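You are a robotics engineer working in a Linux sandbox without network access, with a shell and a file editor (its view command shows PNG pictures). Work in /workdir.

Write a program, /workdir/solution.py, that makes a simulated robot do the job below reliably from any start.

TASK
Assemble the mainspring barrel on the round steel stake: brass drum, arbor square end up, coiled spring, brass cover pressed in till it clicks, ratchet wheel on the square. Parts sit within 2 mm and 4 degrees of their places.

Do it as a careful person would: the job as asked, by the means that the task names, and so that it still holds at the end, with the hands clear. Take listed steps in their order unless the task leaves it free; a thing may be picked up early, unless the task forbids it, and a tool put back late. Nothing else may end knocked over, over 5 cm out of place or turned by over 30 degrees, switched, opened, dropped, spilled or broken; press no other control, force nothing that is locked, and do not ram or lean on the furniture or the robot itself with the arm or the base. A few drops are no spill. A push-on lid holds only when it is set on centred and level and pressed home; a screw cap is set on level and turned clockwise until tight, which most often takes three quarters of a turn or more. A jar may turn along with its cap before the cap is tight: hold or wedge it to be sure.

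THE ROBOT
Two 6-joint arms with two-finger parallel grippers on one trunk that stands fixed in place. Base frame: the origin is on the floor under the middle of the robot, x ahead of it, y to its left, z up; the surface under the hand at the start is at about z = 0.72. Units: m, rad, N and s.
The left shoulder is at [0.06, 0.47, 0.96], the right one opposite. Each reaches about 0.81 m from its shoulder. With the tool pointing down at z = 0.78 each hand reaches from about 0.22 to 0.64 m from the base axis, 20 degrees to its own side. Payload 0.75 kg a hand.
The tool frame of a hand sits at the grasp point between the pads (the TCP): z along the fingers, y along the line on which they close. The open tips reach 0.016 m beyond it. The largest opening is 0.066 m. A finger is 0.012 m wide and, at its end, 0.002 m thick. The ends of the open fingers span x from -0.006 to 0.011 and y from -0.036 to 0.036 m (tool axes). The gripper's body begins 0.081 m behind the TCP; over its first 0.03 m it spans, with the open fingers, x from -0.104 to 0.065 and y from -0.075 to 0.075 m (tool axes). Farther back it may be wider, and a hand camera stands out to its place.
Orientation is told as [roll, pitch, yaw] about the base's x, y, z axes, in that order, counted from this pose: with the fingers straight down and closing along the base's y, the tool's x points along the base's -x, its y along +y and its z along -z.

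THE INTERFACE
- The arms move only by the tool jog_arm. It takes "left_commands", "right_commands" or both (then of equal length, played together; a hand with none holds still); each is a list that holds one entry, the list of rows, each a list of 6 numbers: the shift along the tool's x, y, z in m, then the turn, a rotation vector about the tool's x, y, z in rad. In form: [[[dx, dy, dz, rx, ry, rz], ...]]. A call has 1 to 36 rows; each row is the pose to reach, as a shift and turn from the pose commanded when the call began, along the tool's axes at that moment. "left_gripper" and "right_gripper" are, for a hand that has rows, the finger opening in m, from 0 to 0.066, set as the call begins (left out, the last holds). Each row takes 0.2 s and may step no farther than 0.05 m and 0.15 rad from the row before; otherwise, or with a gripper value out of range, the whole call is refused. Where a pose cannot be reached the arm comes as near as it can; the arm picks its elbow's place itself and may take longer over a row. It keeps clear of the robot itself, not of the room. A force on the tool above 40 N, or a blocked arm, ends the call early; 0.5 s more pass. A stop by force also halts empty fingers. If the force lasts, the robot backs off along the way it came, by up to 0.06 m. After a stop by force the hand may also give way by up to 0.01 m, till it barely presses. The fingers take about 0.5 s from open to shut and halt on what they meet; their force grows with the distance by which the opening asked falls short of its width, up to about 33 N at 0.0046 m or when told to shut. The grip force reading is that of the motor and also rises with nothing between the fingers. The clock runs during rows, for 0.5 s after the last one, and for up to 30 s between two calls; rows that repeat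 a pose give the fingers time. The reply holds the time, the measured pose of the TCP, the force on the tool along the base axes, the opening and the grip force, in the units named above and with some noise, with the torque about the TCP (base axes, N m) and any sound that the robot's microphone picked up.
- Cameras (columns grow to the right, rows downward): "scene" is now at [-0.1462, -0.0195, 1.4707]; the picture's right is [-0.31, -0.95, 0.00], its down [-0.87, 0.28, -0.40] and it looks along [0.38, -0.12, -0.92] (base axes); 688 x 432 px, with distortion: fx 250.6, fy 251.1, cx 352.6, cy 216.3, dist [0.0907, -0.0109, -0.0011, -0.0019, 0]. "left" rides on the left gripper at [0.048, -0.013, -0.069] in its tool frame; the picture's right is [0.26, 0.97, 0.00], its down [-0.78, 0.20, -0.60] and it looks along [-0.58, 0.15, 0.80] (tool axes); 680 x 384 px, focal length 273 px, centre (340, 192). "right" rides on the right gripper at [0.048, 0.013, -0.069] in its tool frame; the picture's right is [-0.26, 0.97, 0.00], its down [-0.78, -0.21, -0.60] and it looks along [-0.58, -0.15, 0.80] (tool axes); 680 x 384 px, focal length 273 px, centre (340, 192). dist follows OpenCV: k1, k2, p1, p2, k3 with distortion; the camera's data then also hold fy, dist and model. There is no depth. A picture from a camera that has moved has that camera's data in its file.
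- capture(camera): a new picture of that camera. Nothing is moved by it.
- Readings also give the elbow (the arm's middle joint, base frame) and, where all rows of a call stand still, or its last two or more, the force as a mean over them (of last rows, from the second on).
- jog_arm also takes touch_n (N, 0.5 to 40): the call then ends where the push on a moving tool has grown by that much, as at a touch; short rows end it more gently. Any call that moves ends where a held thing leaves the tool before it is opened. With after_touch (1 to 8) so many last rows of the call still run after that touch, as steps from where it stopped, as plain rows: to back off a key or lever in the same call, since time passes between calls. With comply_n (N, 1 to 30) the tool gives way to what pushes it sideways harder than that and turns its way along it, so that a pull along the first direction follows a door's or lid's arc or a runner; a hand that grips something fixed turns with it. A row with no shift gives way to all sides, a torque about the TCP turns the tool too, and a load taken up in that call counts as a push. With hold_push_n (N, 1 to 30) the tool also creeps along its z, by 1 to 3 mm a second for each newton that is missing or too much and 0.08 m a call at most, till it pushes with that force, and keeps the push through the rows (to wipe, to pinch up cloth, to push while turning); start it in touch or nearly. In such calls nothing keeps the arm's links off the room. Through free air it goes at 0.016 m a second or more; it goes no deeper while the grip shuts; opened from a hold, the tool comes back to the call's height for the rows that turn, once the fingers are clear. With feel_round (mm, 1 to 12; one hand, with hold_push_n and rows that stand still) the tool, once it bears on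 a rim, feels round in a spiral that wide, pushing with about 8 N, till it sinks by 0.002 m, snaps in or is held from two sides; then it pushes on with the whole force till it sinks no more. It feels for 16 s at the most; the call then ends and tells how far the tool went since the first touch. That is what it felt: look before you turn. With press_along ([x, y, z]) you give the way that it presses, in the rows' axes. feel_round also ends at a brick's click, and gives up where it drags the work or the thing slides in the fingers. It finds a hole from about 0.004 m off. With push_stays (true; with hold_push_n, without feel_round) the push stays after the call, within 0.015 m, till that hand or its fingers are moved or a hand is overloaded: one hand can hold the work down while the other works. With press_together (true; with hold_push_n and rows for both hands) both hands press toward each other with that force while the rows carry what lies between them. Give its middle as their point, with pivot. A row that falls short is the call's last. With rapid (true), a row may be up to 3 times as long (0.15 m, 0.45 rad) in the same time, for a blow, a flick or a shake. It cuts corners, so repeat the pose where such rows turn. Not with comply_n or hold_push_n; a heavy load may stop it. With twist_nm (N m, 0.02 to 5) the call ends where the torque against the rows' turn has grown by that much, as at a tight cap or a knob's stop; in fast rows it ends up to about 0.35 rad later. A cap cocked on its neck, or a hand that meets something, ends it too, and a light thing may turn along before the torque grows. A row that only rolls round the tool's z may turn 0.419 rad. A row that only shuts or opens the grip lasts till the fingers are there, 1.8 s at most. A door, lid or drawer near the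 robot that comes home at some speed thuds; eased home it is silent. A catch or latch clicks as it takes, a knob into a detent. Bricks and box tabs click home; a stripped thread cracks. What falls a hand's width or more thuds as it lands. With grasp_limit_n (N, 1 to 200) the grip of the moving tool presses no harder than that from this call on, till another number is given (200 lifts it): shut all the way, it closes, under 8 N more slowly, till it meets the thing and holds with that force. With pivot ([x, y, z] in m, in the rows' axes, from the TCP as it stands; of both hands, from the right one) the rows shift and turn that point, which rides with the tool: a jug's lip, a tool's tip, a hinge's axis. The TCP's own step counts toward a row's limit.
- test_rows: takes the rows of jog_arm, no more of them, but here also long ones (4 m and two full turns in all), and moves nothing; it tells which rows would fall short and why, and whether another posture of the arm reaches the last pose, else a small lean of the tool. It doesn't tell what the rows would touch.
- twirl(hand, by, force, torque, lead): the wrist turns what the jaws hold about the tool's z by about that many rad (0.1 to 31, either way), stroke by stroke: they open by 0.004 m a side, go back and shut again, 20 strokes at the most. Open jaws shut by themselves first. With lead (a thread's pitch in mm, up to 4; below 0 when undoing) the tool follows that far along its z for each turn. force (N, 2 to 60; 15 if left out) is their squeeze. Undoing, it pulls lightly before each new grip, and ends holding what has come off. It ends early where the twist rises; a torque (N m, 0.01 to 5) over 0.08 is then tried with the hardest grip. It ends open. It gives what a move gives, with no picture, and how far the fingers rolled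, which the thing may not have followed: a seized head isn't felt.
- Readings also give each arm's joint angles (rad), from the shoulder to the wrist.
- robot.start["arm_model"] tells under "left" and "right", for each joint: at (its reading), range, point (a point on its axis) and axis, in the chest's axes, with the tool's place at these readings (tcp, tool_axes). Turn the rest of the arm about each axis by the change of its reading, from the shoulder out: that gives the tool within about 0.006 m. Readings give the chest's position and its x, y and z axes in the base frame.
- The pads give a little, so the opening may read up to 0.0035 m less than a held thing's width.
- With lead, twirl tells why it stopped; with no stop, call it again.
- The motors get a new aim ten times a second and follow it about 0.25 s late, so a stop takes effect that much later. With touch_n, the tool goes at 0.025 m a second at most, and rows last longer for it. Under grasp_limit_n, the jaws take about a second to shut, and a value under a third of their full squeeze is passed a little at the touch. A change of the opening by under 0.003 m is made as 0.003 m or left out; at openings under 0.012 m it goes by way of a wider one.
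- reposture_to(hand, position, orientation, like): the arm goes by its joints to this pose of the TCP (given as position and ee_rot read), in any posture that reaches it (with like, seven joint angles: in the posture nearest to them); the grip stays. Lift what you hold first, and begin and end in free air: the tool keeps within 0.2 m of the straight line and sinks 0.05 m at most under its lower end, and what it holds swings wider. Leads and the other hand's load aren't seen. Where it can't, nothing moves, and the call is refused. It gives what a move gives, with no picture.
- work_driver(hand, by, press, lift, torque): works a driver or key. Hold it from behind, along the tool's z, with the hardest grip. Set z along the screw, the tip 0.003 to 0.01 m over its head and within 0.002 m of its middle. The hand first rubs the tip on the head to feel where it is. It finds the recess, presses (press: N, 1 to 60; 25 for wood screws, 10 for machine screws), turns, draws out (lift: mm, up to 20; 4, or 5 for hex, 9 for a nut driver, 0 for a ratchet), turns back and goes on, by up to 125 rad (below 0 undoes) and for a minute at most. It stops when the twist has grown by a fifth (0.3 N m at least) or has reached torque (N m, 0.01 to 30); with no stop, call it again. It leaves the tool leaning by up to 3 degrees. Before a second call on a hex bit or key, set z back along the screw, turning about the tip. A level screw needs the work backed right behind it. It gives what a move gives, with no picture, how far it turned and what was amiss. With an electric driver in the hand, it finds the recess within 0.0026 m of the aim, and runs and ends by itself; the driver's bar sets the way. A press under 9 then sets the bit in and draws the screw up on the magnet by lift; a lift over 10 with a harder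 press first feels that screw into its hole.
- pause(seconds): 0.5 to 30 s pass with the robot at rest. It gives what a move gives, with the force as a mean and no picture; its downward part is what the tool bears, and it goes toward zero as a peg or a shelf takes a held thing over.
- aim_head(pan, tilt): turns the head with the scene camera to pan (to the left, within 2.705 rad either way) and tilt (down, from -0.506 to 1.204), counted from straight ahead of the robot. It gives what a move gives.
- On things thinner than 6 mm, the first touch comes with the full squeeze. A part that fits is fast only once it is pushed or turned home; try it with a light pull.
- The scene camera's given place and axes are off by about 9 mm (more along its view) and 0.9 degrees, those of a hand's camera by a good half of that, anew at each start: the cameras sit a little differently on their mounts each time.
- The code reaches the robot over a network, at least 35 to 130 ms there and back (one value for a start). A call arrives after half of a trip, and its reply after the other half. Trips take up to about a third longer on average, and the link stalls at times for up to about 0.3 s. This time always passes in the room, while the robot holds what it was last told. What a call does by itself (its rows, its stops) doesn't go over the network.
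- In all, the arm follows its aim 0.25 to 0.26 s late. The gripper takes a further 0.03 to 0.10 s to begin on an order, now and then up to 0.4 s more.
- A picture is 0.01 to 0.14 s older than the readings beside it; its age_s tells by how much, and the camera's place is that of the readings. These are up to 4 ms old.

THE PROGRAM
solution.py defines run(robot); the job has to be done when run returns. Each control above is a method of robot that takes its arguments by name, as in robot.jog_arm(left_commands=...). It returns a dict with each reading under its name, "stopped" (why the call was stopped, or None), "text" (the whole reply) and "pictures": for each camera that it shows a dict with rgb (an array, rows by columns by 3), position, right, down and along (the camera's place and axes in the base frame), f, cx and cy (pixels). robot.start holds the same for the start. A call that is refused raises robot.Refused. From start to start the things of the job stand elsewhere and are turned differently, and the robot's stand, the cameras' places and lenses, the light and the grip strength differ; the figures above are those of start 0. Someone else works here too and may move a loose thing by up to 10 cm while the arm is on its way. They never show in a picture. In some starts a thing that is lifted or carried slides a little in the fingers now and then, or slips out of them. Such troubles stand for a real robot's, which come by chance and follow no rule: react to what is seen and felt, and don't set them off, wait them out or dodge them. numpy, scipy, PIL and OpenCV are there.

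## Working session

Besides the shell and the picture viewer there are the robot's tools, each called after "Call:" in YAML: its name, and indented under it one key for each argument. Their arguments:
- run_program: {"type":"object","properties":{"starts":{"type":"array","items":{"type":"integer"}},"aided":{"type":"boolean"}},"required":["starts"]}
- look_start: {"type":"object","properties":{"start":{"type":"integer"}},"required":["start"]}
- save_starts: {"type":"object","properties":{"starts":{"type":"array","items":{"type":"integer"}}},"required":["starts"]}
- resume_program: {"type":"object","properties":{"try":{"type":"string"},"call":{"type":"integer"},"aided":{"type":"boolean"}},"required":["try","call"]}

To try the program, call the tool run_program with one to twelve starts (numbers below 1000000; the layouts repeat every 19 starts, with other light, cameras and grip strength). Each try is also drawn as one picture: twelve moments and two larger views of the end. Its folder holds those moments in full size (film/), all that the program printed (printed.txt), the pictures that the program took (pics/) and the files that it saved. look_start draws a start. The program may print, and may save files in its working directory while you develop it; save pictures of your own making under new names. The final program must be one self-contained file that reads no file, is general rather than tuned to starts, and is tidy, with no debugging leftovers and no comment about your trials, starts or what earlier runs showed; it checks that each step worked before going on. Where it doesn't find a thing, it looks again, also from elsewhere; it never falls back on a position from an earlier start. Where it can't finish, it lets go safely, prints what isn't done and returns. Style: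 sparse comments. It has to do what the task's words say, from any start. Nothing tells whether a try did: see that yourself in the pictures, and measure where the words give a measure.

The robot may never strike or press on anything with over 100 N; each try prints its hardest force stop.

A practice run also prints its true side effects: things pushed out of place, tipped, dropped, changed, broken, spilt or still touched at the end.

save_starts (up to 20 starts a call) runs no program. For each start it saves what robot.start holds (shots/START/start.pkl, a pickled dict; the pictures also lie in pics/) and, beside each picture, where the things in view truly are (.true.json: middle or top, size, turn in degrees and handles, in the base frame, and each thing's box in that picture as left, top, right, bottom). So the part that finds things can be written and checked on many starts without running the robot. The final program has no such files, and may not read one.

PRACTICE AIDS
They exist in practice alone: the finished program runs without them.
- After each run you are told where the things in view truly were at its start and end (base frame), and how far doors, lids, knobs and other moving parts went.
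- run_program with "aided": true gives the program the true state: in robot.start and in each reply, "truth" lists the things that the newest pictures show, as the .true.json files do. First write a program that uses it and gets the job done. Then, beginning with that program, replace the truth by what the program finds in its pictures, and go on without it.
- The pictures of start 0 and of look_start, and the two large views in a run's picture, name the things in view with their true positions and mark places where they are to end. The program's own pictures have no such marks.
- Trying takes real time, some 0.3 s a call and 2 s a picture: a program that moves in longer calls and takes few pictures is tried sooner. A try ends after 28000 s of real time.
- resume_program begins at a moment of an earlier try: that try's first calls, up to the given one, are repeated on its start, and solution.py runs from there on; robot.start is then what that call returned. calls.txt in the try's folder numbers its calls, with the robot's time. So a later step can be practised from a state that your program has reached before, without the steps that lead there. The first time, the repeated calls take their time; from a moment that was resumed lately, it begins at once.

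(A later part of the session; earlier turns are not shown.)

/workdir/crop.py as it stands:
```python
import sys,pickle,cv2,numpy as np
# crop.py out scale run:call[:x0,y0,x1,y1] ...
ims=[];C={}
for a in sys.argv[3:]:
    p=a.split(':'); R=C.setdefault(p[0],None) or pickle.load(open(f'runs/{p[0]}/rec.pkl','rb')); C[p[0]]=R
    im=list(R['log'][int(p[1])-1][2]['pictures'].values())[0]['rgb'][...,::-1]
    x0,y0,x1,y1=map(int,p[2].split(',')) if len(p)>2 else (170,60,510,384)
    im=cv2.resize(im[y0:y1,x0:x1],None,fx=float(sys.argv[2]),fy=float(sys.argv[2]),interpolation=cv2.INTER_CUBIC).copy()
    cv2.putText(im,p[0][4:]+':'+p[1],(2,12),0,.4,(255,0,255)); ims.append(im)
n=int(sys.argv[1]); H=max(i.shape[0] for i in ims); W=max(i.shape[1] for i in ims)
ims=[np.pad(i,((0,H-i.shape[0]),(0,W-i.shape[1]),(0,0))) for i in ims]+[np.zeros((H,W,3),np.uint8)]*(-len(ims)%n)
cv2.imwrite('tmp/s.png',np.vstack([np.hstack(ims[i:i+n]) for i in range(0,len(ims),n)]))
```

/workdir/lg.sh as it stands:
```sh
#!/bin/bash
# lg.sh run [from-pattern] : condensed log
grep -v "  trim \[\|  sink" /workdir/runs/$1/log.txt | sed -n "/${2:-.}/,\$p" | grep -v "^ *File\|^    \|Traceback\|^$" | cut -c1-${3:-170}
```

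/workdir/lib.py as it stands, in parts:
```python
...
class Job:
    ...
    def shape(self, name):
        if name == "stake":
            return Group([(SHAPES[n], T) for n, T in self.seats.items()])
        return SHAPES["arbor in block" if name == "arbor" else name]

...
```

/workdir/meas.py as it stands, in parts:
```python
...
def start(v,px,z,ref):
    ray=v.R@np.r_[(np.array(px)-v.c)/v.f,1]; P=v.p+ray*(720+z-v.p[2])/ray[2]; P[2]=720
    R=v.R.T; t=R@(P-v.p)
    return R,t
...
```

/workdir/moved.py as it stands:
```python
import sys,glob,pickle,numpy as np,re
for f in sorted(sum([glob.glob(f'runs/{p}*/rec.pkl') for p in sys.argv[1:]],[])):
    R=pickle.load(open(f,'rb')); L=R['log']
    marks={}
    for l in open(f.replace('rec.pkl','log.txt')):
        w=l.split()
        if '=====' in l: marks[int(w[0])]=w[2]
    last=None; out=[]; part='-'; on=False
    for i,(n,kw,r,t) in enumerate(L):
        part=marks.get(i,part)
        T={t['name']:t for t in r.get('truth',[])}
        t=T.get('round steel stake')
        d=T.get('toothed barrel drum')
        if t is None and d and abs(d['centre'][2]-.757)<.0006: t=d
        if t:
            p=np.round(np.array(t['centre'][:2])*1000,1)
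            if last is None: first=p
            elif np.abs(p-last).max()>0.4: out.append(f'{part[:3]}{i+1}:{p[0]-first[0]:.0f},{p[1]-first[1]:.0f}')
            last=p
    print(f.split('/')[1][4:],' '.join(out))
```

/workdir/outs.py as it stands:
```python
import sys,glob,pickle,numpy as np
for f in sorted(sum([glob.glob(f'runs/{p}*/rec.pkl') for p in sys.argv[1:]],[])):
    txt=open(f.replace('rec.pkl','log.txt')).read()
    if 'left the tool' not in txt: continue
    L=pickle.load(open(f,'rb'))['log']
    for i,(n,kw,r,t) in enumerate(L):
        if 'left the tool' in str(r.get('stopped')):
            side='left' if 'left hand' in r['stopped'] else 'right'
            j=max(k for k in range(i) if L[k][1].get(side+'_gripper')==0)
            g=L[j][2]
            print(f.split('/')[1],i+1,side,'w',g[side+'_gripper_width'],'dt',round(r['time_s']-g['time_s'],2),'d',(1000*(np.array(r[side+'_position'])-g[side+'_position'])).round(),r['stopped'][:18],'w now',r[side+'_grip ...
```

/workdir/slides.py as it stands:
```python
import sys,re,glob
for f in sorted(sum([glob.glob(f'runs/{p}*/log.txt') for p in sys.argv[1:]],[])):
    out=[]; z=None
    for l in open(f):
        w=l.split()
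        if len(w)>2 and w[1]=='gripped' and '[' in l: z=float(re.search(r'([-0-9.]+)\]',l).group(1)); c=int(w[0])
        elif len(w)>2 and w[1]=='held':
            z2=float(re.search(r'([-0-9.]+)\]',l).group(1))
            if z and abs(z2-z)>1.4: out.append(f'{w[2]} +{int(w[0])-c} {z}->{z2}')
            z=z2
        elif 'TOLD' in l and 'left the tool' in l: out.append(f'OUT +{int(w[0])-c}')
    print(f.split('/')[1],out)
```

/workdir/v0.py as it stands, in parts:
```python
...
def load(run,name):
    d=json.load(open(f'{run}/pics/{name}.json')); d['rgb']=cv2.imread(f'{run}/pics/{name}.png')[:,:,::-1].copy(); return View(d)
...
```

Call:
run_program:
  starts: [57,58,59,60,61,62,63,64,65,66,67,68]
  aided: true

```text
start 57: the program ran to its end; ended at 382 s after 272 calls; force stops 0; side effects: none; picture: runs/022_start57/film.png
truly, at the start (base frame, m): toothed barrel drum middle [0.315, 0.176, 0.731], turned 76.0 degrees; barrel arbor middle [0.405, 0.2, 0.758], turned -85.0 degrees; coiled mainspring middle [0.44, 0.11, 0.727], turned 66.0 degrees; ratchet wheel middle [0.32, -0.096, 0.726], turned 10.0 degrees; barrel cover middle [0.33, -0.326, 0.725], turned 128.0 degrees; arbor block middle [0.405, 0.2, 0.731], turned -85.0 degrees; round steel stake middle [0.42, 0.0, 0.735], turned -90.0 degrees; solder reel middle [0.545, 0.105, 0.732], turned 90.0 degrees; steel parts tray middle [0.56, 0.225, 0.729], turned 92.0 degrees; socket switch middle [0.578, -0.016, 0.751], turned to -12.0 degrees (shut -12.0, open 12.0); soldering iron rest middle [0.67, 0.13, 0.736], turned 90.0 degrees; lighter button middle [0.687, -0.162, 0.725], slid to -0.0 (shut 0.0, open 0.004)
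truly, at the end (base frame, m): toothed barrel drum middle [0.42, -0.003, 0.757], turned 24.0 degrees; barrel arbor middle [0.42, -0.002, 0.766], turned -125.0 degrees; ratchet wheel middle [0.421, -0.003, 0.783], turned 55.0 degrees; barrel cover middle [0.42, -0.003, 0.772], turned -109.0 degrees; tub lid middle [0.538, -0.725, 0.756], turned 90.0 degrees; black screw tub middle [0.538, -0.725, 0.739], turned 90.0 degrees; arbor block middle [0.406, 0.2, 0.731], turned -85.0 degrees; steel parts tray middle [0.56, 0.225, 0.729], turned 92.0 degrees
truly, parts that move: socket switch turns from -12 (shut) to 12 (open) degrees: -12 at the start, -12 to -12 on the way, -12 at the end; lighter button slides from 0 (shut) to 4 (open) mm: -0 at the start, -0 to -0 on the way, -0 at the end
The barrel is assembled.

start 58: the program ran to its end; ended at 500 s after 323 calls; force stops 0; side effects: none; picture: runs/022_start58/film.png
truly, at the start (base frame, m): toothed barrel drum middle [0.397, 0.131, 0.731], turned 168.0 degrees; barrel arbor middle [0.456, 0.241, 0.758], turned -87.0 degrees; coiled mainspring middle [0.334, -0.146, 0.727], turned -38.0 degrees; ratchet wheel middle [0.33, -0.043, 0.726], turned -90.0 degrees; barrel cover middle [0.494, -0.094, 0.725], turned 62.0 degrees; arbor block middle [0.456, 0.241, 0.731], turned -87.0 degrees; round steel stake middle [0.42, 0.0, 0.735], turned -90.0 degrees; solder reel middle [0.545, 0.105, 0.732], turned 90.0 degrees; steel parts tray middle [0.56, 0.225, 0.729], turned 92.0 degrees; socket switch middle [0.578, -0.016, 0.751], turned to -12.0 degrees (shut -12.0, open 12.0); soldering iron rest middle [0.67, 0.13, 0.736], turned 90.0 degrees
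truly, at the end (base frame, m): toothed barrel drum middle [0.421, -0.001, 0.757], turned 132.0 degrees; barrel arbor middle [0.421, -0.001, 0.766], turned -130.0 degrees; ratchet wheel middle [0.421, -0.001, 0.783], turned -40.0 degrees; barrel cover middle [0.421, -0.001, 0.772], turned -102.0 degrees; tub lid middle [0.538, -0.725, 0.756], turned 90.0 degrees; black screw tub middle [0.538, -0.725, 0.739], turned 90.0 degrees; arbor block middle [0.456, 0.242, 0.731], turned -87.0 degrees; steel parts tray middle [0.56, 0.225, 0.729], turned 92.0 degrees
truly, parts that move: socket switch turns from -12 (shut) to 12 (open) degrees: -12 at the start, -12 to -12 on the way, -12 at the end; meter dial turns from 0 (shut) to -100 (open) degrees: -0 at the start, -0 to -0 on the way, -0 at the end
The barrel is assembled.

start 59: the program ran to its end; ended at 539 s after 346 calls; force stops 0; side effects: none; picture: runs/022_start59/film.png
truly, at the start (base frame, m): toothed barrel drum middle [0.417, 0.325, 0.731], turned 115.0 degrees; barrel arbor middle [0.598, 0.337, 0.758], turned -66.0 degrees; coiled mainspring middle [0.432, -0.082, 0.727], turned 81.0 degrees; ratchet wheel middle [0.451, 0.052, 0.726], turned 59.0 degrees; barrel cover middle [0.526, -0.146, 0.725], turned 64.0 degrees; arbor block middle [0.598, 0.337, 0.731], turned -66.0 degrees; round steel stake middle [0.57, 0.1, 0.735], turned -90.0 degrees
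truly, at the end (base frame, m): toothed barrel drum middle [0.571, 0.099, 0.757], turned 10.0 degrees; barrel arbor middle [0.571, 0.1, 0.766], turned -92.0 degrees; ratchet wheel middle [0.571, 0.099, 0.783], turned 88.0 degrees; barrel cover middle [0.571, 0.099, 0.772], turned 4.0 degrees; arbor block middle [0.597, 0.336, 0.731], turned -66.0 degrees; tub lid middle [0.688, -0.625, 0.756], turned 90.0 degrees; black screw tub middle [0.688, -0.625, 0.739], turned 90.0 degrees
truly, parts that move: socket switch turns from -12 (shut) to 12 (open) degrees: -12 at the start, -12 to -12 on the way, -12 at the end
trouble: the drum was not found
trouble: the cover has slid to the very tips of the fingers
trouble: the right arm stopped short: stopped in row 10 (right hand): the held 
trouble: the ratchet has slid to the very tips of the fingers
The barrel is assembled.

start 60: the program ran to its end; ended at 461 s after 322 calls; force stops 0; side effects: none; picture: runs/022_start60/film.png
truly, at the start (base frame, m): toothed barrel drum middle [0.292, 0.165, 0.731], turned 74.0 degrees; barrel arbor middle [0.341, 0.284, 0.758], turned -65.0 degrees; coiled mainspring middle [0.337, -0.02, 0.727], turned 67.0 degrees; ratchet wheel middle [0.455, -0.07, 0.726], turned 89.0 degrees; barrel cover middle [0.461, -0.194, 0.725], turned 161.0 degrees; arbor block middle [0.341, 0.284, 0.731], turned -65.0 degrees; solder reel middle [0.545, 0.205, 0.732], turned 90.0 degrees; round steel stake middle [0.42, 0.1, 0.735], turned -90.0 degrees; steel parts tray middle [0.56, 0.325, 0.729], turned 92.0 degrees; socket switch middle [0.578, 0.084, 0.751], turned to -12.0 degrees (shut -12.0, open 12.0); soldering iron rest middle [0.67, 0.23, 0.736],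 turned 90.0 degrees
truly, at the end (base frame, m): toothed barrel drum middle [0.42, 0.099, 0.757], turned 60.0 degrees; barrel arbor middle [0.42, 0.099, 0.766], turned -66.0 degrees; ratchet wheel middle [0.42, 0.099, 0.783], turned 24.0 degrees; barrel cover middle [0.42, 0.099, 0.772], turned -1.0 degrees; tub lid middle [0.538, -0.625, 0.756], turned 90.0 degrees; black screw tub middle [0.538, -0.625, 0.739], turned 90.0 degrees; arbor block middle [0.341, 0.284, 0.731], turned -65.0 degrees; steel parts tray middle [0.56, 0.325, 0.729], turned 92.0 degrees; solder reel middle [0.545, 0.205, 0.732], turned 90.0 degrees
truly, parts that move: socket switch turns from -12 (shut) to 12 (open) degrees: -12 at the start, -12 to -12 on the way, -12 at the end; lighter button slides from 0 (shut) to 4 (open) mm: -0 at the start, -0 to -0 on the way, -0 at the end; red power button slides from 0 (shut) to 3 (open) mm: -0 at the start, -0 to -0 on the way, -0 at the end
The barrel is assembled.

start 61: the program ran to its end; ended at 513 s after 313 calls; force stops 0; side effects: none; picture: runs/022_start61/film.png
truly, at the start (base frame, m): toothed barrel drum middle [0.484, 0.101, 0.731], turned -149.0 degrees; barrel arbor middle [0.389, 0.21, 0.758], turned -125.0 degrees; coiled mainspring middle [0.522, -0.296, 0.727], turned 107.0 degrees; ratchet wheel middle [0.435, -0.112, 0.726], turned -153.0 degrees; barrel cover middle [0.375, 0.092, 0.725], turned 21.0 degrees; arbor block middle [0.389, 0.21, 0.731], turned -125.0 degrees; round steel stake middle [0.47, 0.0, 0.735], turned -90.0 degrees; solder reel middle [0.595, 0.105, 0.732], turned 90.0 degrees; steel parts tray middle [0.61, 0.225, 0.729], turned 92.0 degrees; socket switch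 middle [0.628, -0.016, 0.751], turned to -12.0 degrees (shut -12.0, open 12.0); soldering iron rest middle [0.72, 0.13, 0.736], turned 90.0 degrees
truly, at the end (base frame, m): toothed barrel drum middle [0.47, -0.001, 0.757], turned -30.0 degrees; barrel arbor middle [0.47, -0.001, 0.766], turned -173.0 degrees; ratchet wheel middle [0.471, -0.002, 0.783], turned 97.0 degrees; barrel cover middle [0.47, -0.001, 0.772], turned 7.0 degrees; tub lid middle [0.588, -0.725, 0.756], turned 90.0 degrees; black screw tub middle [0.588, -0.725, 0.739], turned 90.0 degrees; arbor block middle [0.39, 0.208, 0.731], turned -125.0 degrees
truly, parts that move: socket switch turns from -12 (shut) to 12 (open) degrees: -12 at the start, -12 to -12 on the way, -12 at the end; lighter button slides from 0 (shut) to 4 (open) mm: -0 at the start, -0 to -0 on the way, -0 at the end
trouble: the ratchet was not found
The barrel is assembled.

start 62: the program ran to its end; ended at 341 s after 236 calls; force stops 0; side effects: none; picture: runs/022_start62/film.png
truly, at the start (base frame, m): toothed barrel drum middle [0.572, 0.211, 0.731], turned -91.0 degrees; barrel arbor middle [0.474, 0.266, 0.758], turned -71.0 degrees; coiled mainspring middle [0.371, 0.166, 0.727], turned 38.0 degrees; ratchet wheel middle [0.505, -0.018, 0.726], turned -178.0 degrees; barrel cover middle [0.412, -0.05, 0.725], turned -31.0 degrees; arbor block middle [0.474, 0.266, 0.731], turned -71.0 degrees; round steel stake middle [0.52, 0.1, 0.735], turned -90.0 degrees; solder reel middle [0.645, 0.205, 0.732], turned 90.0 degrees; steel parts tray middle [0.66, 0.325, 0.729], turned 92.0 degrees
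truly, at the end (base frame, m): toothed barrel drum middle [0.52, 0.099, 0.757], turned 21.0 degrees; barrel arbor middle [0.52, 0.099, 0.766], turned -102.0 degrees; ratchet wheel middle [0.52, 0.099, 0.783], turned 167.0 degrees; barrel cover middle [0.52, 0.099, 0.772], turned -5.0 degrees; tub lid middle [0.638, -0.625, 0.756], turned 90.0 degrees; black screw tub middle [0.638, -0.625, 0.739], turned 90.0 degrees; arbor block middle [0.473, 0.266, 0.731], turned -71.0 degrees; steel parts tray middle [0.66, 0.325, 0.729], turned 92.0 degrees
truly, parts that move: socket switch turns from -12 (shut) to 12 (open) degrees: -12 at the start, -12 to -12 on the way, -12 at the end
The barrel is assembled.

start 63: the program ran to its end; ended at 581 s after 350 calls; force stops 0; side effects: none; picture: runs/022_start63/film.png
truly, at the start (base frame, m): toothed barrel drum middle [0.532, -0.175, 0.731], turned -22.0 degrees; barrel arbor middle [0.52, 0.19, 0.758], turned -85.0 degrees; coiled mainspring middle [0.437, 0.216, 0.727], turned -9.0 degrees; ratchet wheel middle [0.413, -0.259, 0.726], turned -69.0 degrees; barrel cover middle [0.429, -0.117, 0.725], turned -88.0 degrees; round steel stake middle [0.52, 0.0, 0.735], turned -90.0 degrees; arbor block middle [0.52, 0.19, 0.731], turned -85.0 degrees; socket switch middle [0.678, -0.015, 0.751], turned to -12.0 degrees (shut -12.0, open 12.0)
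truly, at the end (base frame, m): toothed barrel drum middle [0.52, 0.0, 0.757], turned 115.0 degrees; barrel arbor middle [0.52, 0.0, 0.766], turned -62.0 degrees; ratchet wheel middle [0.52, 0.0, 0.783], turned 118.0 degrees; barrel cover middle [0.52, 0.0, 0.772], turned -111.0 degrees; tub lid middle [0.638, -0.725, 0.756], turned 90.0 degrees; black screw tub middle [0.638, -0.725, 0.739], turned 90.0 degrees
truly, parts that move: socket switch turns from -12 (shut) to 12 (open) degrees: -12 at the start, -12 to -12 on the way, -12 at the end; red power button slides from 0 (shut) to 3 (open) mm: -0 at the start, -0 to -0 on the way, -0 at the end
The barrel is assembled.

start 64: the program ran to its end; ended at 318 s after 233 calls; force stops 0; side effects: none; picture: runs/022_start64/film.png
truly, at the start (base frame, m): toothed barrel drum middle [0.319, 0.261, 0.731], turned -142.0 degrees; barrel arbor middle [0.256, 0.385, 0.758], turned -90.0 degrees; coiled mainspring middle [0.29, -0.115, 0.727], turned -94.0 degrees; ratchet wheel middle [0.265, -0.03, 0.726], turned -122.0 degrees; barrel cover middle [0.279, 0.064, 0.725], turned 12.0 degrees; arbor block middle [0.256, 0.385, 0.731], turned -90.0 degrees; round steel stake middle [0.37, 0.15, 0.735], turned -90.0 degrees; steel parts tray middle [0.51, 0.375, 0.729], turned 92.0 degrees; socket switch middle [0.528, 0.134, 0.751], turned to -12.0 degrees (shut -12.0, open 12.0); solder reel middle [0.495, 0.255, 0.732], turned 90.0 degrees; lighter button middle [0.637, -0.012, 0.725], slid to -0.0 (shut 0.0, open 0.004); soldering iron rest middle [0.62, 0.28, 0.736], turned 90.0 degrees
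truly, at the end (base frame, m): 
truly, parts that move: socket switch turns from -12 (shut) to 12 (open) degrees: -12 at the start, -12 to -12 on the way, -12 at the end; lighter button slides from 0 (shut) to 4 (open) mm: -0 at the start, -0 to -0 on the way, -0 at the end
The barrel is assembled.

start 65: the program ran to its end; ended at 459 s after 303 calls; force stops 0; side effects: none; picture: runs/022_start65/film.png
truly, at the start (base frame, m): toothed barrel drum middle [0.405, -0.102, 0.731], turned -18.0 degrees; barrel arbor middle [0.332, 0.2, 0.758], turned -58.0 degrees; coiled mainspring middle [0.426, 0.142, 0.727], turned 158.0 degrees; ratchet wheel middle [0.403, -0.264, 0.726], turned -107.0 degrees; barrel cover middle [0.301, 0.016, 0.725], turned 7.0 degrees; arbor block middle [0.332, 0.2, 0.731], turned -58.0 degrees; round steel stake middle [0.42, 0.0, 0.735], turned -90.0 degrees; solder reel middle [0.545, 0.105, 0.732], turned 90.0 degrees; socket switch middle [0.578, -0.016, 0.751], turned to -12.0 degrees (shut -12.0, open 12.0); steel parts tray middle [0.56, 0.225, 0.729], turned 92.0 degrees; soldering iron rest middle [0.67, 0.13, 0.736], turned 90.0 degrees
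truly, at the end (base frame, m): toothed barrel drum middle [0.421, -0.001, 0.757], turned 94.0 degrees; barrel arbor middle [0.421, -0.001, 0.766], turned -80.0 degrees; ratchet wheel middle [0.421, -0.001, 0.783], turned -80.0 degrees; barrel cover middle [0.421, -0.001, 0.772], turned -37.0 degrees; tub lid middle [0.538, -0.725, 0.756], turned 90.0 degrees; black screw tub middle [0.538, -0.725, 0.739], turned 90.0 degrees; arbor block middle [0.332, 0.2, 0.731], turned -58.0 degrees; steel parts tray middle [0.56, 0.225, 0.729], turned 92.0 degrees
truly, parts that move: socket switch turns from -12 (shut) to 12 (open) degrees: -12 at the start, -12 to -12 on the way, -12 at the end; lighter button slides from 0 (shut) to 4 (open) mm: -0 at the start, -0 to -0 on the way, -0 at the end
The barrel is assembled.

start 66: the program ran to its end; ended at 13 s after 9 calls; force stops 0; side effects: none; picture: runs/022_start66/film.png
truly, at the start (base frame, m): toothed barrel drum middle [0.388, 0.16, 0.731], turned 172.0 degrees; barrel arbor middle [0.408, 0.286, 0.758], turned -106.0 degrees; coiled mainspring middle [0.307, 0.25, 0.727], turned -140.0 degrees; ratchet wheel middle [0.463, 0.139, 0.726], turned -51.0 degrees; barrel cover middle [0.399, -0.122, 0.725], turned -32.0 degrees; arbor block middle [0.408, 0.286, 0.731], turned -106.0 degrees; steel parts tray middle [0.56, 0.275, 0.729], turned 92.0 degrees; solder reel middle [0.545, 0.155, 0.732], turned 90.0 degrees; round steel stake middle [0.42, 0.05, 0.735], turned -90.0 degrees; soldering iron rest middle [0.67, 0.18, 0.736], turned 90.0 degrees; socket switch middle [0.578, 0.035, 0.751], turned to -12.0 degrees (shut -12.0, open 12.0)
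truly, at the end (base frame, m): toothed barrel drum middle [0.388, 0.16, 0.731], turned 172.0 degrees; barrel arbor middle [0.408, 0.286, 0.758], turned -106.0 degrees; coiled mainspring middle [0.307, 0.25, 0.727], turned -140.0 degrees; ratchet wheel middle [0.463, 0.139, 0.726], turned -51.0 degrees; barrel cover middle [0.399, -0.122, 0.725], turned -32.0 degrees; tub lid middle [0.538, -0.675, 0.756], turned 90.0 degrees; black screw tub middle [0.538, -0.675, 0.739], turned 90.0 degrees; arbor block middle [0.408, 0.286, 0.731], turned -106.0 degrees; steel parts tray middle [0.56, 0.275, 0.729], turned 92.0 degrees
truly, parts that move: socket switch turns from -12 (shut) to 12 (open) degrees: -12 at the start, -12 to -12 on the way, -12 at the end
Not done: drum, arbor, spring, cover, ratchet, because it found no way there; nothing moved.
trouble: None
trouble: None

start 67: the program ran to its end; ended at 541 s after 339 calls; force stops 0; side effects: none; picture: runs/022_start67/film.png
truly, at the start (base frame, m): toothed barrel drum middle [0.499, 0.108, 0.731], turned 75.0 degrees; barrel arbor middle [0.412, 0.192, 0.758], turned -80.0 degrees; coiled mainspring middle [0.48, -0.199, 0.727], turned 126.0 degrees; ratchet wheel middle [0.452, -0.096, 0.726], turned -6.0 degrees; barrel cover middle [0.573, -0.094, 0.725], turned 116.0 degrees; arbor block middle [0.412, 0.192, 0.731], turned -80.0 degrees; round steel stake middle [0.52, 0.0, 0.735], turned -90.0 degrees; solder reel middle [0.645, 0.105, 0.732], turned 90.0 degrees; steel parts tray middle [0.66, 0.225, 0.729], turned 92.0 degrees; socket switch middle [0.678, -0.015, 0.751], turned to -12.0 degrees (shut -12.0, open 12.0); soldering iron rest middle [0.77, 0.13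, 0.736], turned 90.0 degrees
truly, at the end (base frame, m): toothed barrel drum middle [0.52, 0.0, 0.757], turned 30.0 degrees; barrel arbor middle [0.52, 0.0, 0.766], turned -174.0 degrees; ratchet wheel middle [0.521, 0.0, 0.783], turned 6.0 degrees; barrel cover middle [0.52, 0.0, 0.772], turned 92.0 degrees; tub lid middle [0.638, -0.725, 0.756], turned 90.0 degrees; black screw tub middle [0.638, -0.725, 0.739], turned 90.0 degrees; arbor block middle [0.412, 0.191, 0.731], turned -80.0 degrees
truly, parts that move: socket switch turns from -12 (shut) to 12 (open) degrees: -12 at the start, -12 to -12 on the way, -12 at the end; red power button slides from 0 (shut) to 3 (open) mm: -0 at the start, -0 to -0 on the way, -0 at the end; meter dial turns from 0 (shut) to -100 (open) degrees: -0 at the start, -0 to -0 on the way, -0 at the end
The barrel is assembled.

start 68: the program ran to its end; ended at 478 s after 330 calls; force stops 0; side effects: none; picture: runs/022_start68/film.png
truly, at the start (base frame, m): toothed barrel drum middle [0.412, -0.155, 0.731], turned -86.0 degrees; barrel arbor middle [0.439, 0.205, 0.758], turned -63.0 degrees; coiled mainspring middle [0.533, -0.224, 0.727], turned -110.0 degrees; ratchet wheel middle [0.427, 0.081, 0.726], turned -169.0 degrees; barrel cover middle [0.333, 0.057, 0.725], turned 35.0 degrees; arbor block middle [0.439, 0.205, 0.731], turned -63.0 degrees; round steel stake middle [0.47, 0.0, 0.735], turned -90.0 degrees; solder reel middle [0.595, 0.105, 0.732], turned 90.0 degrees; steel parts tray middle [0.61, 0.225, 0.729], turned 92.0 degrees; socket switch middle [0.628, -0.016, 0.751], turned to -12.0 degrees (shut -12.0, open 12.0); soldering iron rest middle [0.72, 0.13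, 0.736], turned 90.0 degrees
truly, at the end (base frame, m): toothed barrel drum middle [0.471, -0.001, 0.757], turned -139.0 degrees; barrel arbor middle [0.471, -0.001, 0.766], turned -120.0 degrees; ratchet wheel middle [0.472, -0.002, 0.783], turned 150.0 degrees; barrel cover middle [0.471, -0.001, 0.772], turned -21.0 degrees; tub lid middle [0.588, -0.725, 0.756], turned 90.0 degrees; black screw tub middle [0.588, -0.725, 0.739], turned 90.0 degrees; arbor block middle [0.44, 0.203, 0.731], turned -63.0 degrees
truly, parts that move: socket switch turns from -12 (shut) to 12 (open) degrees: -12 at the start, -12 to -12 on the way, -12 at the end; meter dial turns from 0 (shut) to -100 (open) degrees: -0 at the start, -0 to -0 on the way, -0 at the end; lighter button slides from 0 (shut) to 4 (open) mm: -0 at the start, -0 to -0 on the way, -0 at the end
trouble: the spring was not found
The barrel is assembled.
```

```bash
cd /workdir && python3 outs.py 022; python3 slides.py 022 | grep -v "\[\]"; python3 moved.py 022 | awk '{print $1,$NF}' | tr '\n' ';'
```

```text
022_start59 206 right w 0.014 dt 9.2 d [-105.  102.   96.] stopped in row 10  w now 0.0 ['heard: thud']
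022_start58 ['spring +3 10.1->13.0']
022_start59 ['cover +3 5.4->10.6', 'OUT +6', 'ratchet +3 5.7->8.3']
022_start61 ['spring +3 10.7->13.4']
022_start62 ['cover +8 5.5->7.1']
022_start64 ['spring +3 8.9->7.2', 'spring +10 7.2->5.5']
022_start67 ['spring +3 10.2->12.8']
start57 rat272:0,-3;start58 rat323:1,-1;start59 rat346:1,-1;start60 rat322:0,-1;start61 rat313:0,-1;start62 spr134:0,-1;start63 rat350:0,0;start64 spr137:1,0;start65 rat303:1,-1;start66 start66;start67 cov254:0,0;start68 rat322:1,-1;
```

```bash
cd /workdir && cat runs/022_start66/log.txt | cut -c1-200 | head -20; cat runs/022_start66/calls.txt; python3 - <<'E'
import pickle,numpy as np,glob
R=pickle.load(open('runs/022_start66/rec.pkl','rb'))
print({k:v for k,v in R['start'].items() if k.startswith(('left','right'))})
for n,kw,r,t in R['log'][:1]: print(n,kw,r['text'][:300])
E
./lg.sh 022_start64 "===== ratchet" 150 | tail -6; python3 crop.py 1 1 022_start64:232
```

```text
  5 calibrated left 0.85 [-4.4 -0.2 -1.7]
  5 TROUBLE None
  5 TROUBLE None
  6 real 9.13
1 0.8 s reposture_to
2 3.8 s jog_arm
3 3.9 s capture
4 5.5 s jog_arm
5 5.6 s capture
6 13.2 s jog_arm
{'left_position': [0.4018, 0.3602, 0.9604], 'left_ee_rot': [0.002, 0.009, 0.0], 'left_contact_force': [-0.2, 0.1, -0.6], 'left_wrist_torque': [0.01, -0.01, 0.01], 'left_gripper_width': 0.0659, 'left_finger_force': 0.1, 'left_joint angles': [0.311, 0.058, 0.0, 1.838, 0.002, 1.255, 0.311], 'left_elbow': [0.1329, 0.4471, 1.256], 'right_position': [0.2905, 0.0016, 1.0551], 'right_ee_rot': [-0.009, 0.005, 0.002], 'right_contact_force': [-0.1, -0.8, -0.6], 'right_wrist_torque': [0.02, -0.02, 0.04], 'right_gripper_width': 0.0659, 'right_finger_force': 0.1, 'right_joint angles': [1.115, 0.784, 0.0, 0.361, 0.002, 2.007, 1.115], 'right_elbow': [0.1721, -0.242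, 1.131]}
reposture_to {'hand': 'left', 'position': [0.4018, 0.3602, 0.9753999999999999], 'orientation': [np.float64(0.0019999999999999996), np.float64(0.009), np.float64(0.0)]} time_s: 0.8
left_position: [0.3992, 0.3611, 0.9653]
left_ee_rot: [0.007, 0.031, 0.002]
left_contact_force: [-3.1, 1.6, -2.5]
left_wrist_torque: [-0.06, -0.11, 0.03]
left_gripper_width: 0.0659
left_finger_force: 0.1
left_joint angles: [0.309, 0.058, 0.0, 1.82, 0.002, 1.295, 0.309]
left_elbow: [0.1329
232   seat drum 2.42 [0.4 -0.4 27.1] tilt [0.0 -0.0] spin 0.37 (array([371., 150., 757.]), 0, -142.0)
232   seat arbor 1.57 [0.2 -0.3 17.8] tilt [0.0 0.8] spin -14.96 (array([371., 150., 766.]), 0, -105.0)
232   seat spring 0.00 [0.0 -0.0 29.8] tilt [-0.0 -0.0] spin -147.28 (array([371., 150., 757.]), 0, 115.0)
232   seat cover 3.26 [0.1 -0.3 45.9] tilt [0.0 -0.0] spin 14.90 (array([371., 150., 772.]), 0, 26.0)
232   seat ratchet 1.51 [0.1 0.2 57.9] tilt [0.0 -0.0] spin 73.89 (array([265., -30., 726.]), 0, -122.0)
233 real 355.74
```

```bash
cd /workdir && python3 - <<'E'
import cv2
im=cv2.imread('runs/022_start64/film.png'); print(im.shape)
h=im.shape[0]; cv2.imwrite('tmp/s.png',cv2.resize(im,None,fx=1100/im.shape[1],fy=1100/im.shape[1],interpolation=cv2.INTER_AREA))
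E
```

```text
(1000, 1280, 3)
```

View /workdir/tmp/s.png

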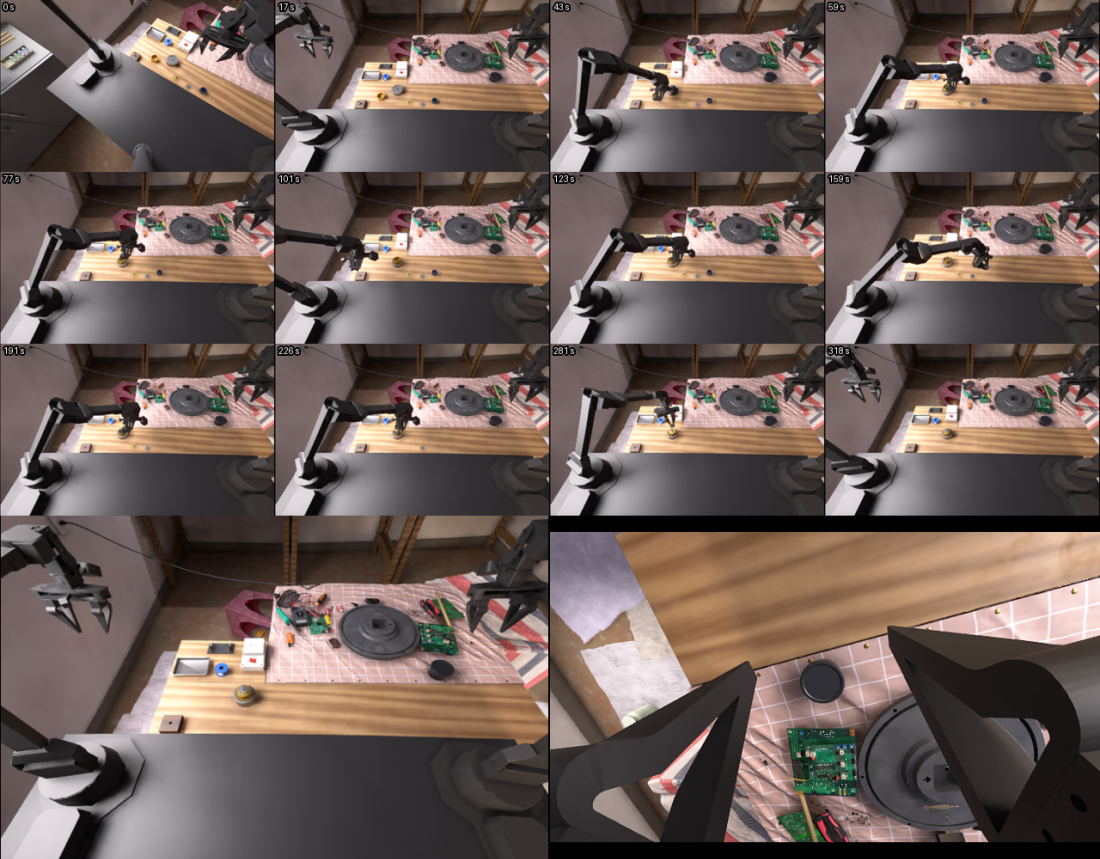

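```bash
cd /workdir && cat > tmp/st.py <<'E'
import pickle,numpy as np,glob
np.set_printoptions(precision=2,suppress=True,linewidth=160)
S={}
for f in glob.glob('shots/*/start.pkl'): S[int(f.split('/')[1])]=pickle.load(open(f,'rb'))
for f in glob.glob('runs/02[12]*/rec.pkl'): S[int(f.split('start')[1].split('/')[0])]=pickle.load(open(f,'rb'))['start']
for side in ('left','right'):
    A=np.array([s[side+'_position']+s[side+'_ee_rot']+s[side+'_joint angles'] for s in S.values()])
    print(side); print(np.percentile(A,[0,5,50,95,100],axis=0))
print([(k,s['right_position'],s['right_joint angles'][3]) for k,s in sorted(S.items()) if k%19==9 or s['right_joint angles'][3]<.6])
print(min(np.linalg.norm(np.subtract(s['left_position'],s['right_position'])) for s in S.values()))
E
python3 tmp/st.py; ./lg.sh 022_start59 "===== cover" 150 | head -24
```

```text
left
[[ 0.27  0.07  0.96  0.    0.01 -0.    0.14 -0.26  0.    1.07 -0.    1.25  0.14]
 [ 0.31  0.11  0.96  0.    0.01 -0.    0.27 -0.09  0.    1.25 -0.    1.38  0.27]
 [ 0.37  0.2   1.01  0.01  0.01 -0.    0.72  0.21  0.    1.46  0.    1.47  0.72]
 [ 0.44  0.37  1.06  0.01  0.01  0.    0.93  0.41  0.    1.8   0.    1.67  0.93]
 [ 0.47  0.42  1.07  0.01  0.01  0.    1.06  0.45  0.    1.91  0.    1.74  1.06]]
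right
[[ 0.27 -0.71  0.93 -0.01  0.   -0.   -0.56  0.15  0.    0.36 -0.    1.33 -0.56]
 [ 0.28 -0.18  0.96 -0.01  0.01  0.    0.74  0.18  0.    0.68 -0.    1.41  0.73]
 [ 0.34 -0.11  1.   -0.01  0.01  0.    0.92  0.38  0.    1.26  0.    1.53  0.92]
 [ 0.4  -0.01  1.06 -0.01  0.01  0.    1.1   0.74  0.    1.47  0.    1.74  1.1 ]
 [ 0.45  0.02  1.07  0.01  0.01  0.    1.13  0.83  0.    1.54  0.    2.01  1.13]]
[(9, [0.3512, -0.0408, 0.9946], 0.867), (47, [0.3531, -0.023, 0.9681], 0.827), (66, [0.2905, 0.0016, 1.0551], 0.361), (104, [0.3532, 0.0016, 0.959], 0.613), (112, [0.3531, -0.0221, 1.0104], 0.597)]
0.24108044300606388
183 ===== cover
185 yaw right 5.37 cost 0.21 [0.4 1.1 0.9 0.5 1.3 1.2]
187 refind cover 1.88 d [16.7 5.0 3.2] sag [-1.0 -1.9 -0.5] at [527.9 -146.9 723.2]
188 yaw right 5.37 cost -0.40 [0.4 1.2 0.8 0.5 1.3 1.2]
190 refind cover 1.92 d [1.1 0.1 0.9] sag [-0.8 -2.4 -0.4] at [529.0 -146.8 724.1]
192 refind cover 1.78 d [-0.1 -0.1 0.1] sag [-1.3 -2.3 -0.6] at [528.9 -146.9 724.3]
198 grasp miss [-0.2 0.6 -0.2]
200 gripped 14.00 [-1.1 2.6 5.4] 31.90
203 held cover 1.83 [-1.8 2.2 10.6] tilt [-25.5 0.4] spin 54.79 w 13.80
203 TROUBLE Misfit('the cover has slid to the very tips of the fingers')
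204 spot [420.0 -40.0 720.0]
205 yaw right 5.11 cost 0.10 [0.7 0.9 1.3 0.6 0.8 1.5]
206 TOLD ['heard: thud', 'stopped in row 10 (right hand): the held thing left the tool; the commanded pose is now the measured one']
206 TROUBLE Trouble('the right arm stopped short: stopped in row 10 (right hand): the held thing left the tool; the commanded pose is now the measured
211 yaw left 2.75 cost 1.17 [1.0 1.0 1.1 -0.5 0.7 -2.2]
214 refind cover 2.01 d [18.2 -2.6 -6.0] sag [-2.7 0.9 -0.3] at [444.7 -46.3 718.3]
215 yaw left 2.75 cost -0.10 [1.0 1.1 1.0 -0.4 0.7 -2.3]
217 refind cover 1.88 d [-3.1 -4.3 -0.6] sag [-0.2 -0.0 1.0] at [441.6 -50.6 717.7]
219 refind cover 1.94 d [0.5 -0.0 0.2] sag [-0.5 1.2 0.8] at [442.1 -50.6 717.9]
228 grasp miss [-1.3 2.5 0.4]
230 gripped 14.30 [2.7 -3.6 5.8] 32.30
233 held cover 1.76 [3.3 -1.6 6.3] tilt [-30.2 0.8] spin -153.92 w 14.00
234 yaw left 2.09 cost 0.74 [0.5 0.9 1.1 0.4 0.7 2.3]
237 held cover 1.63 [3.7 -1.6 5.9] tilt [-27.7 1.7] spin -154.57 w 14.00
```

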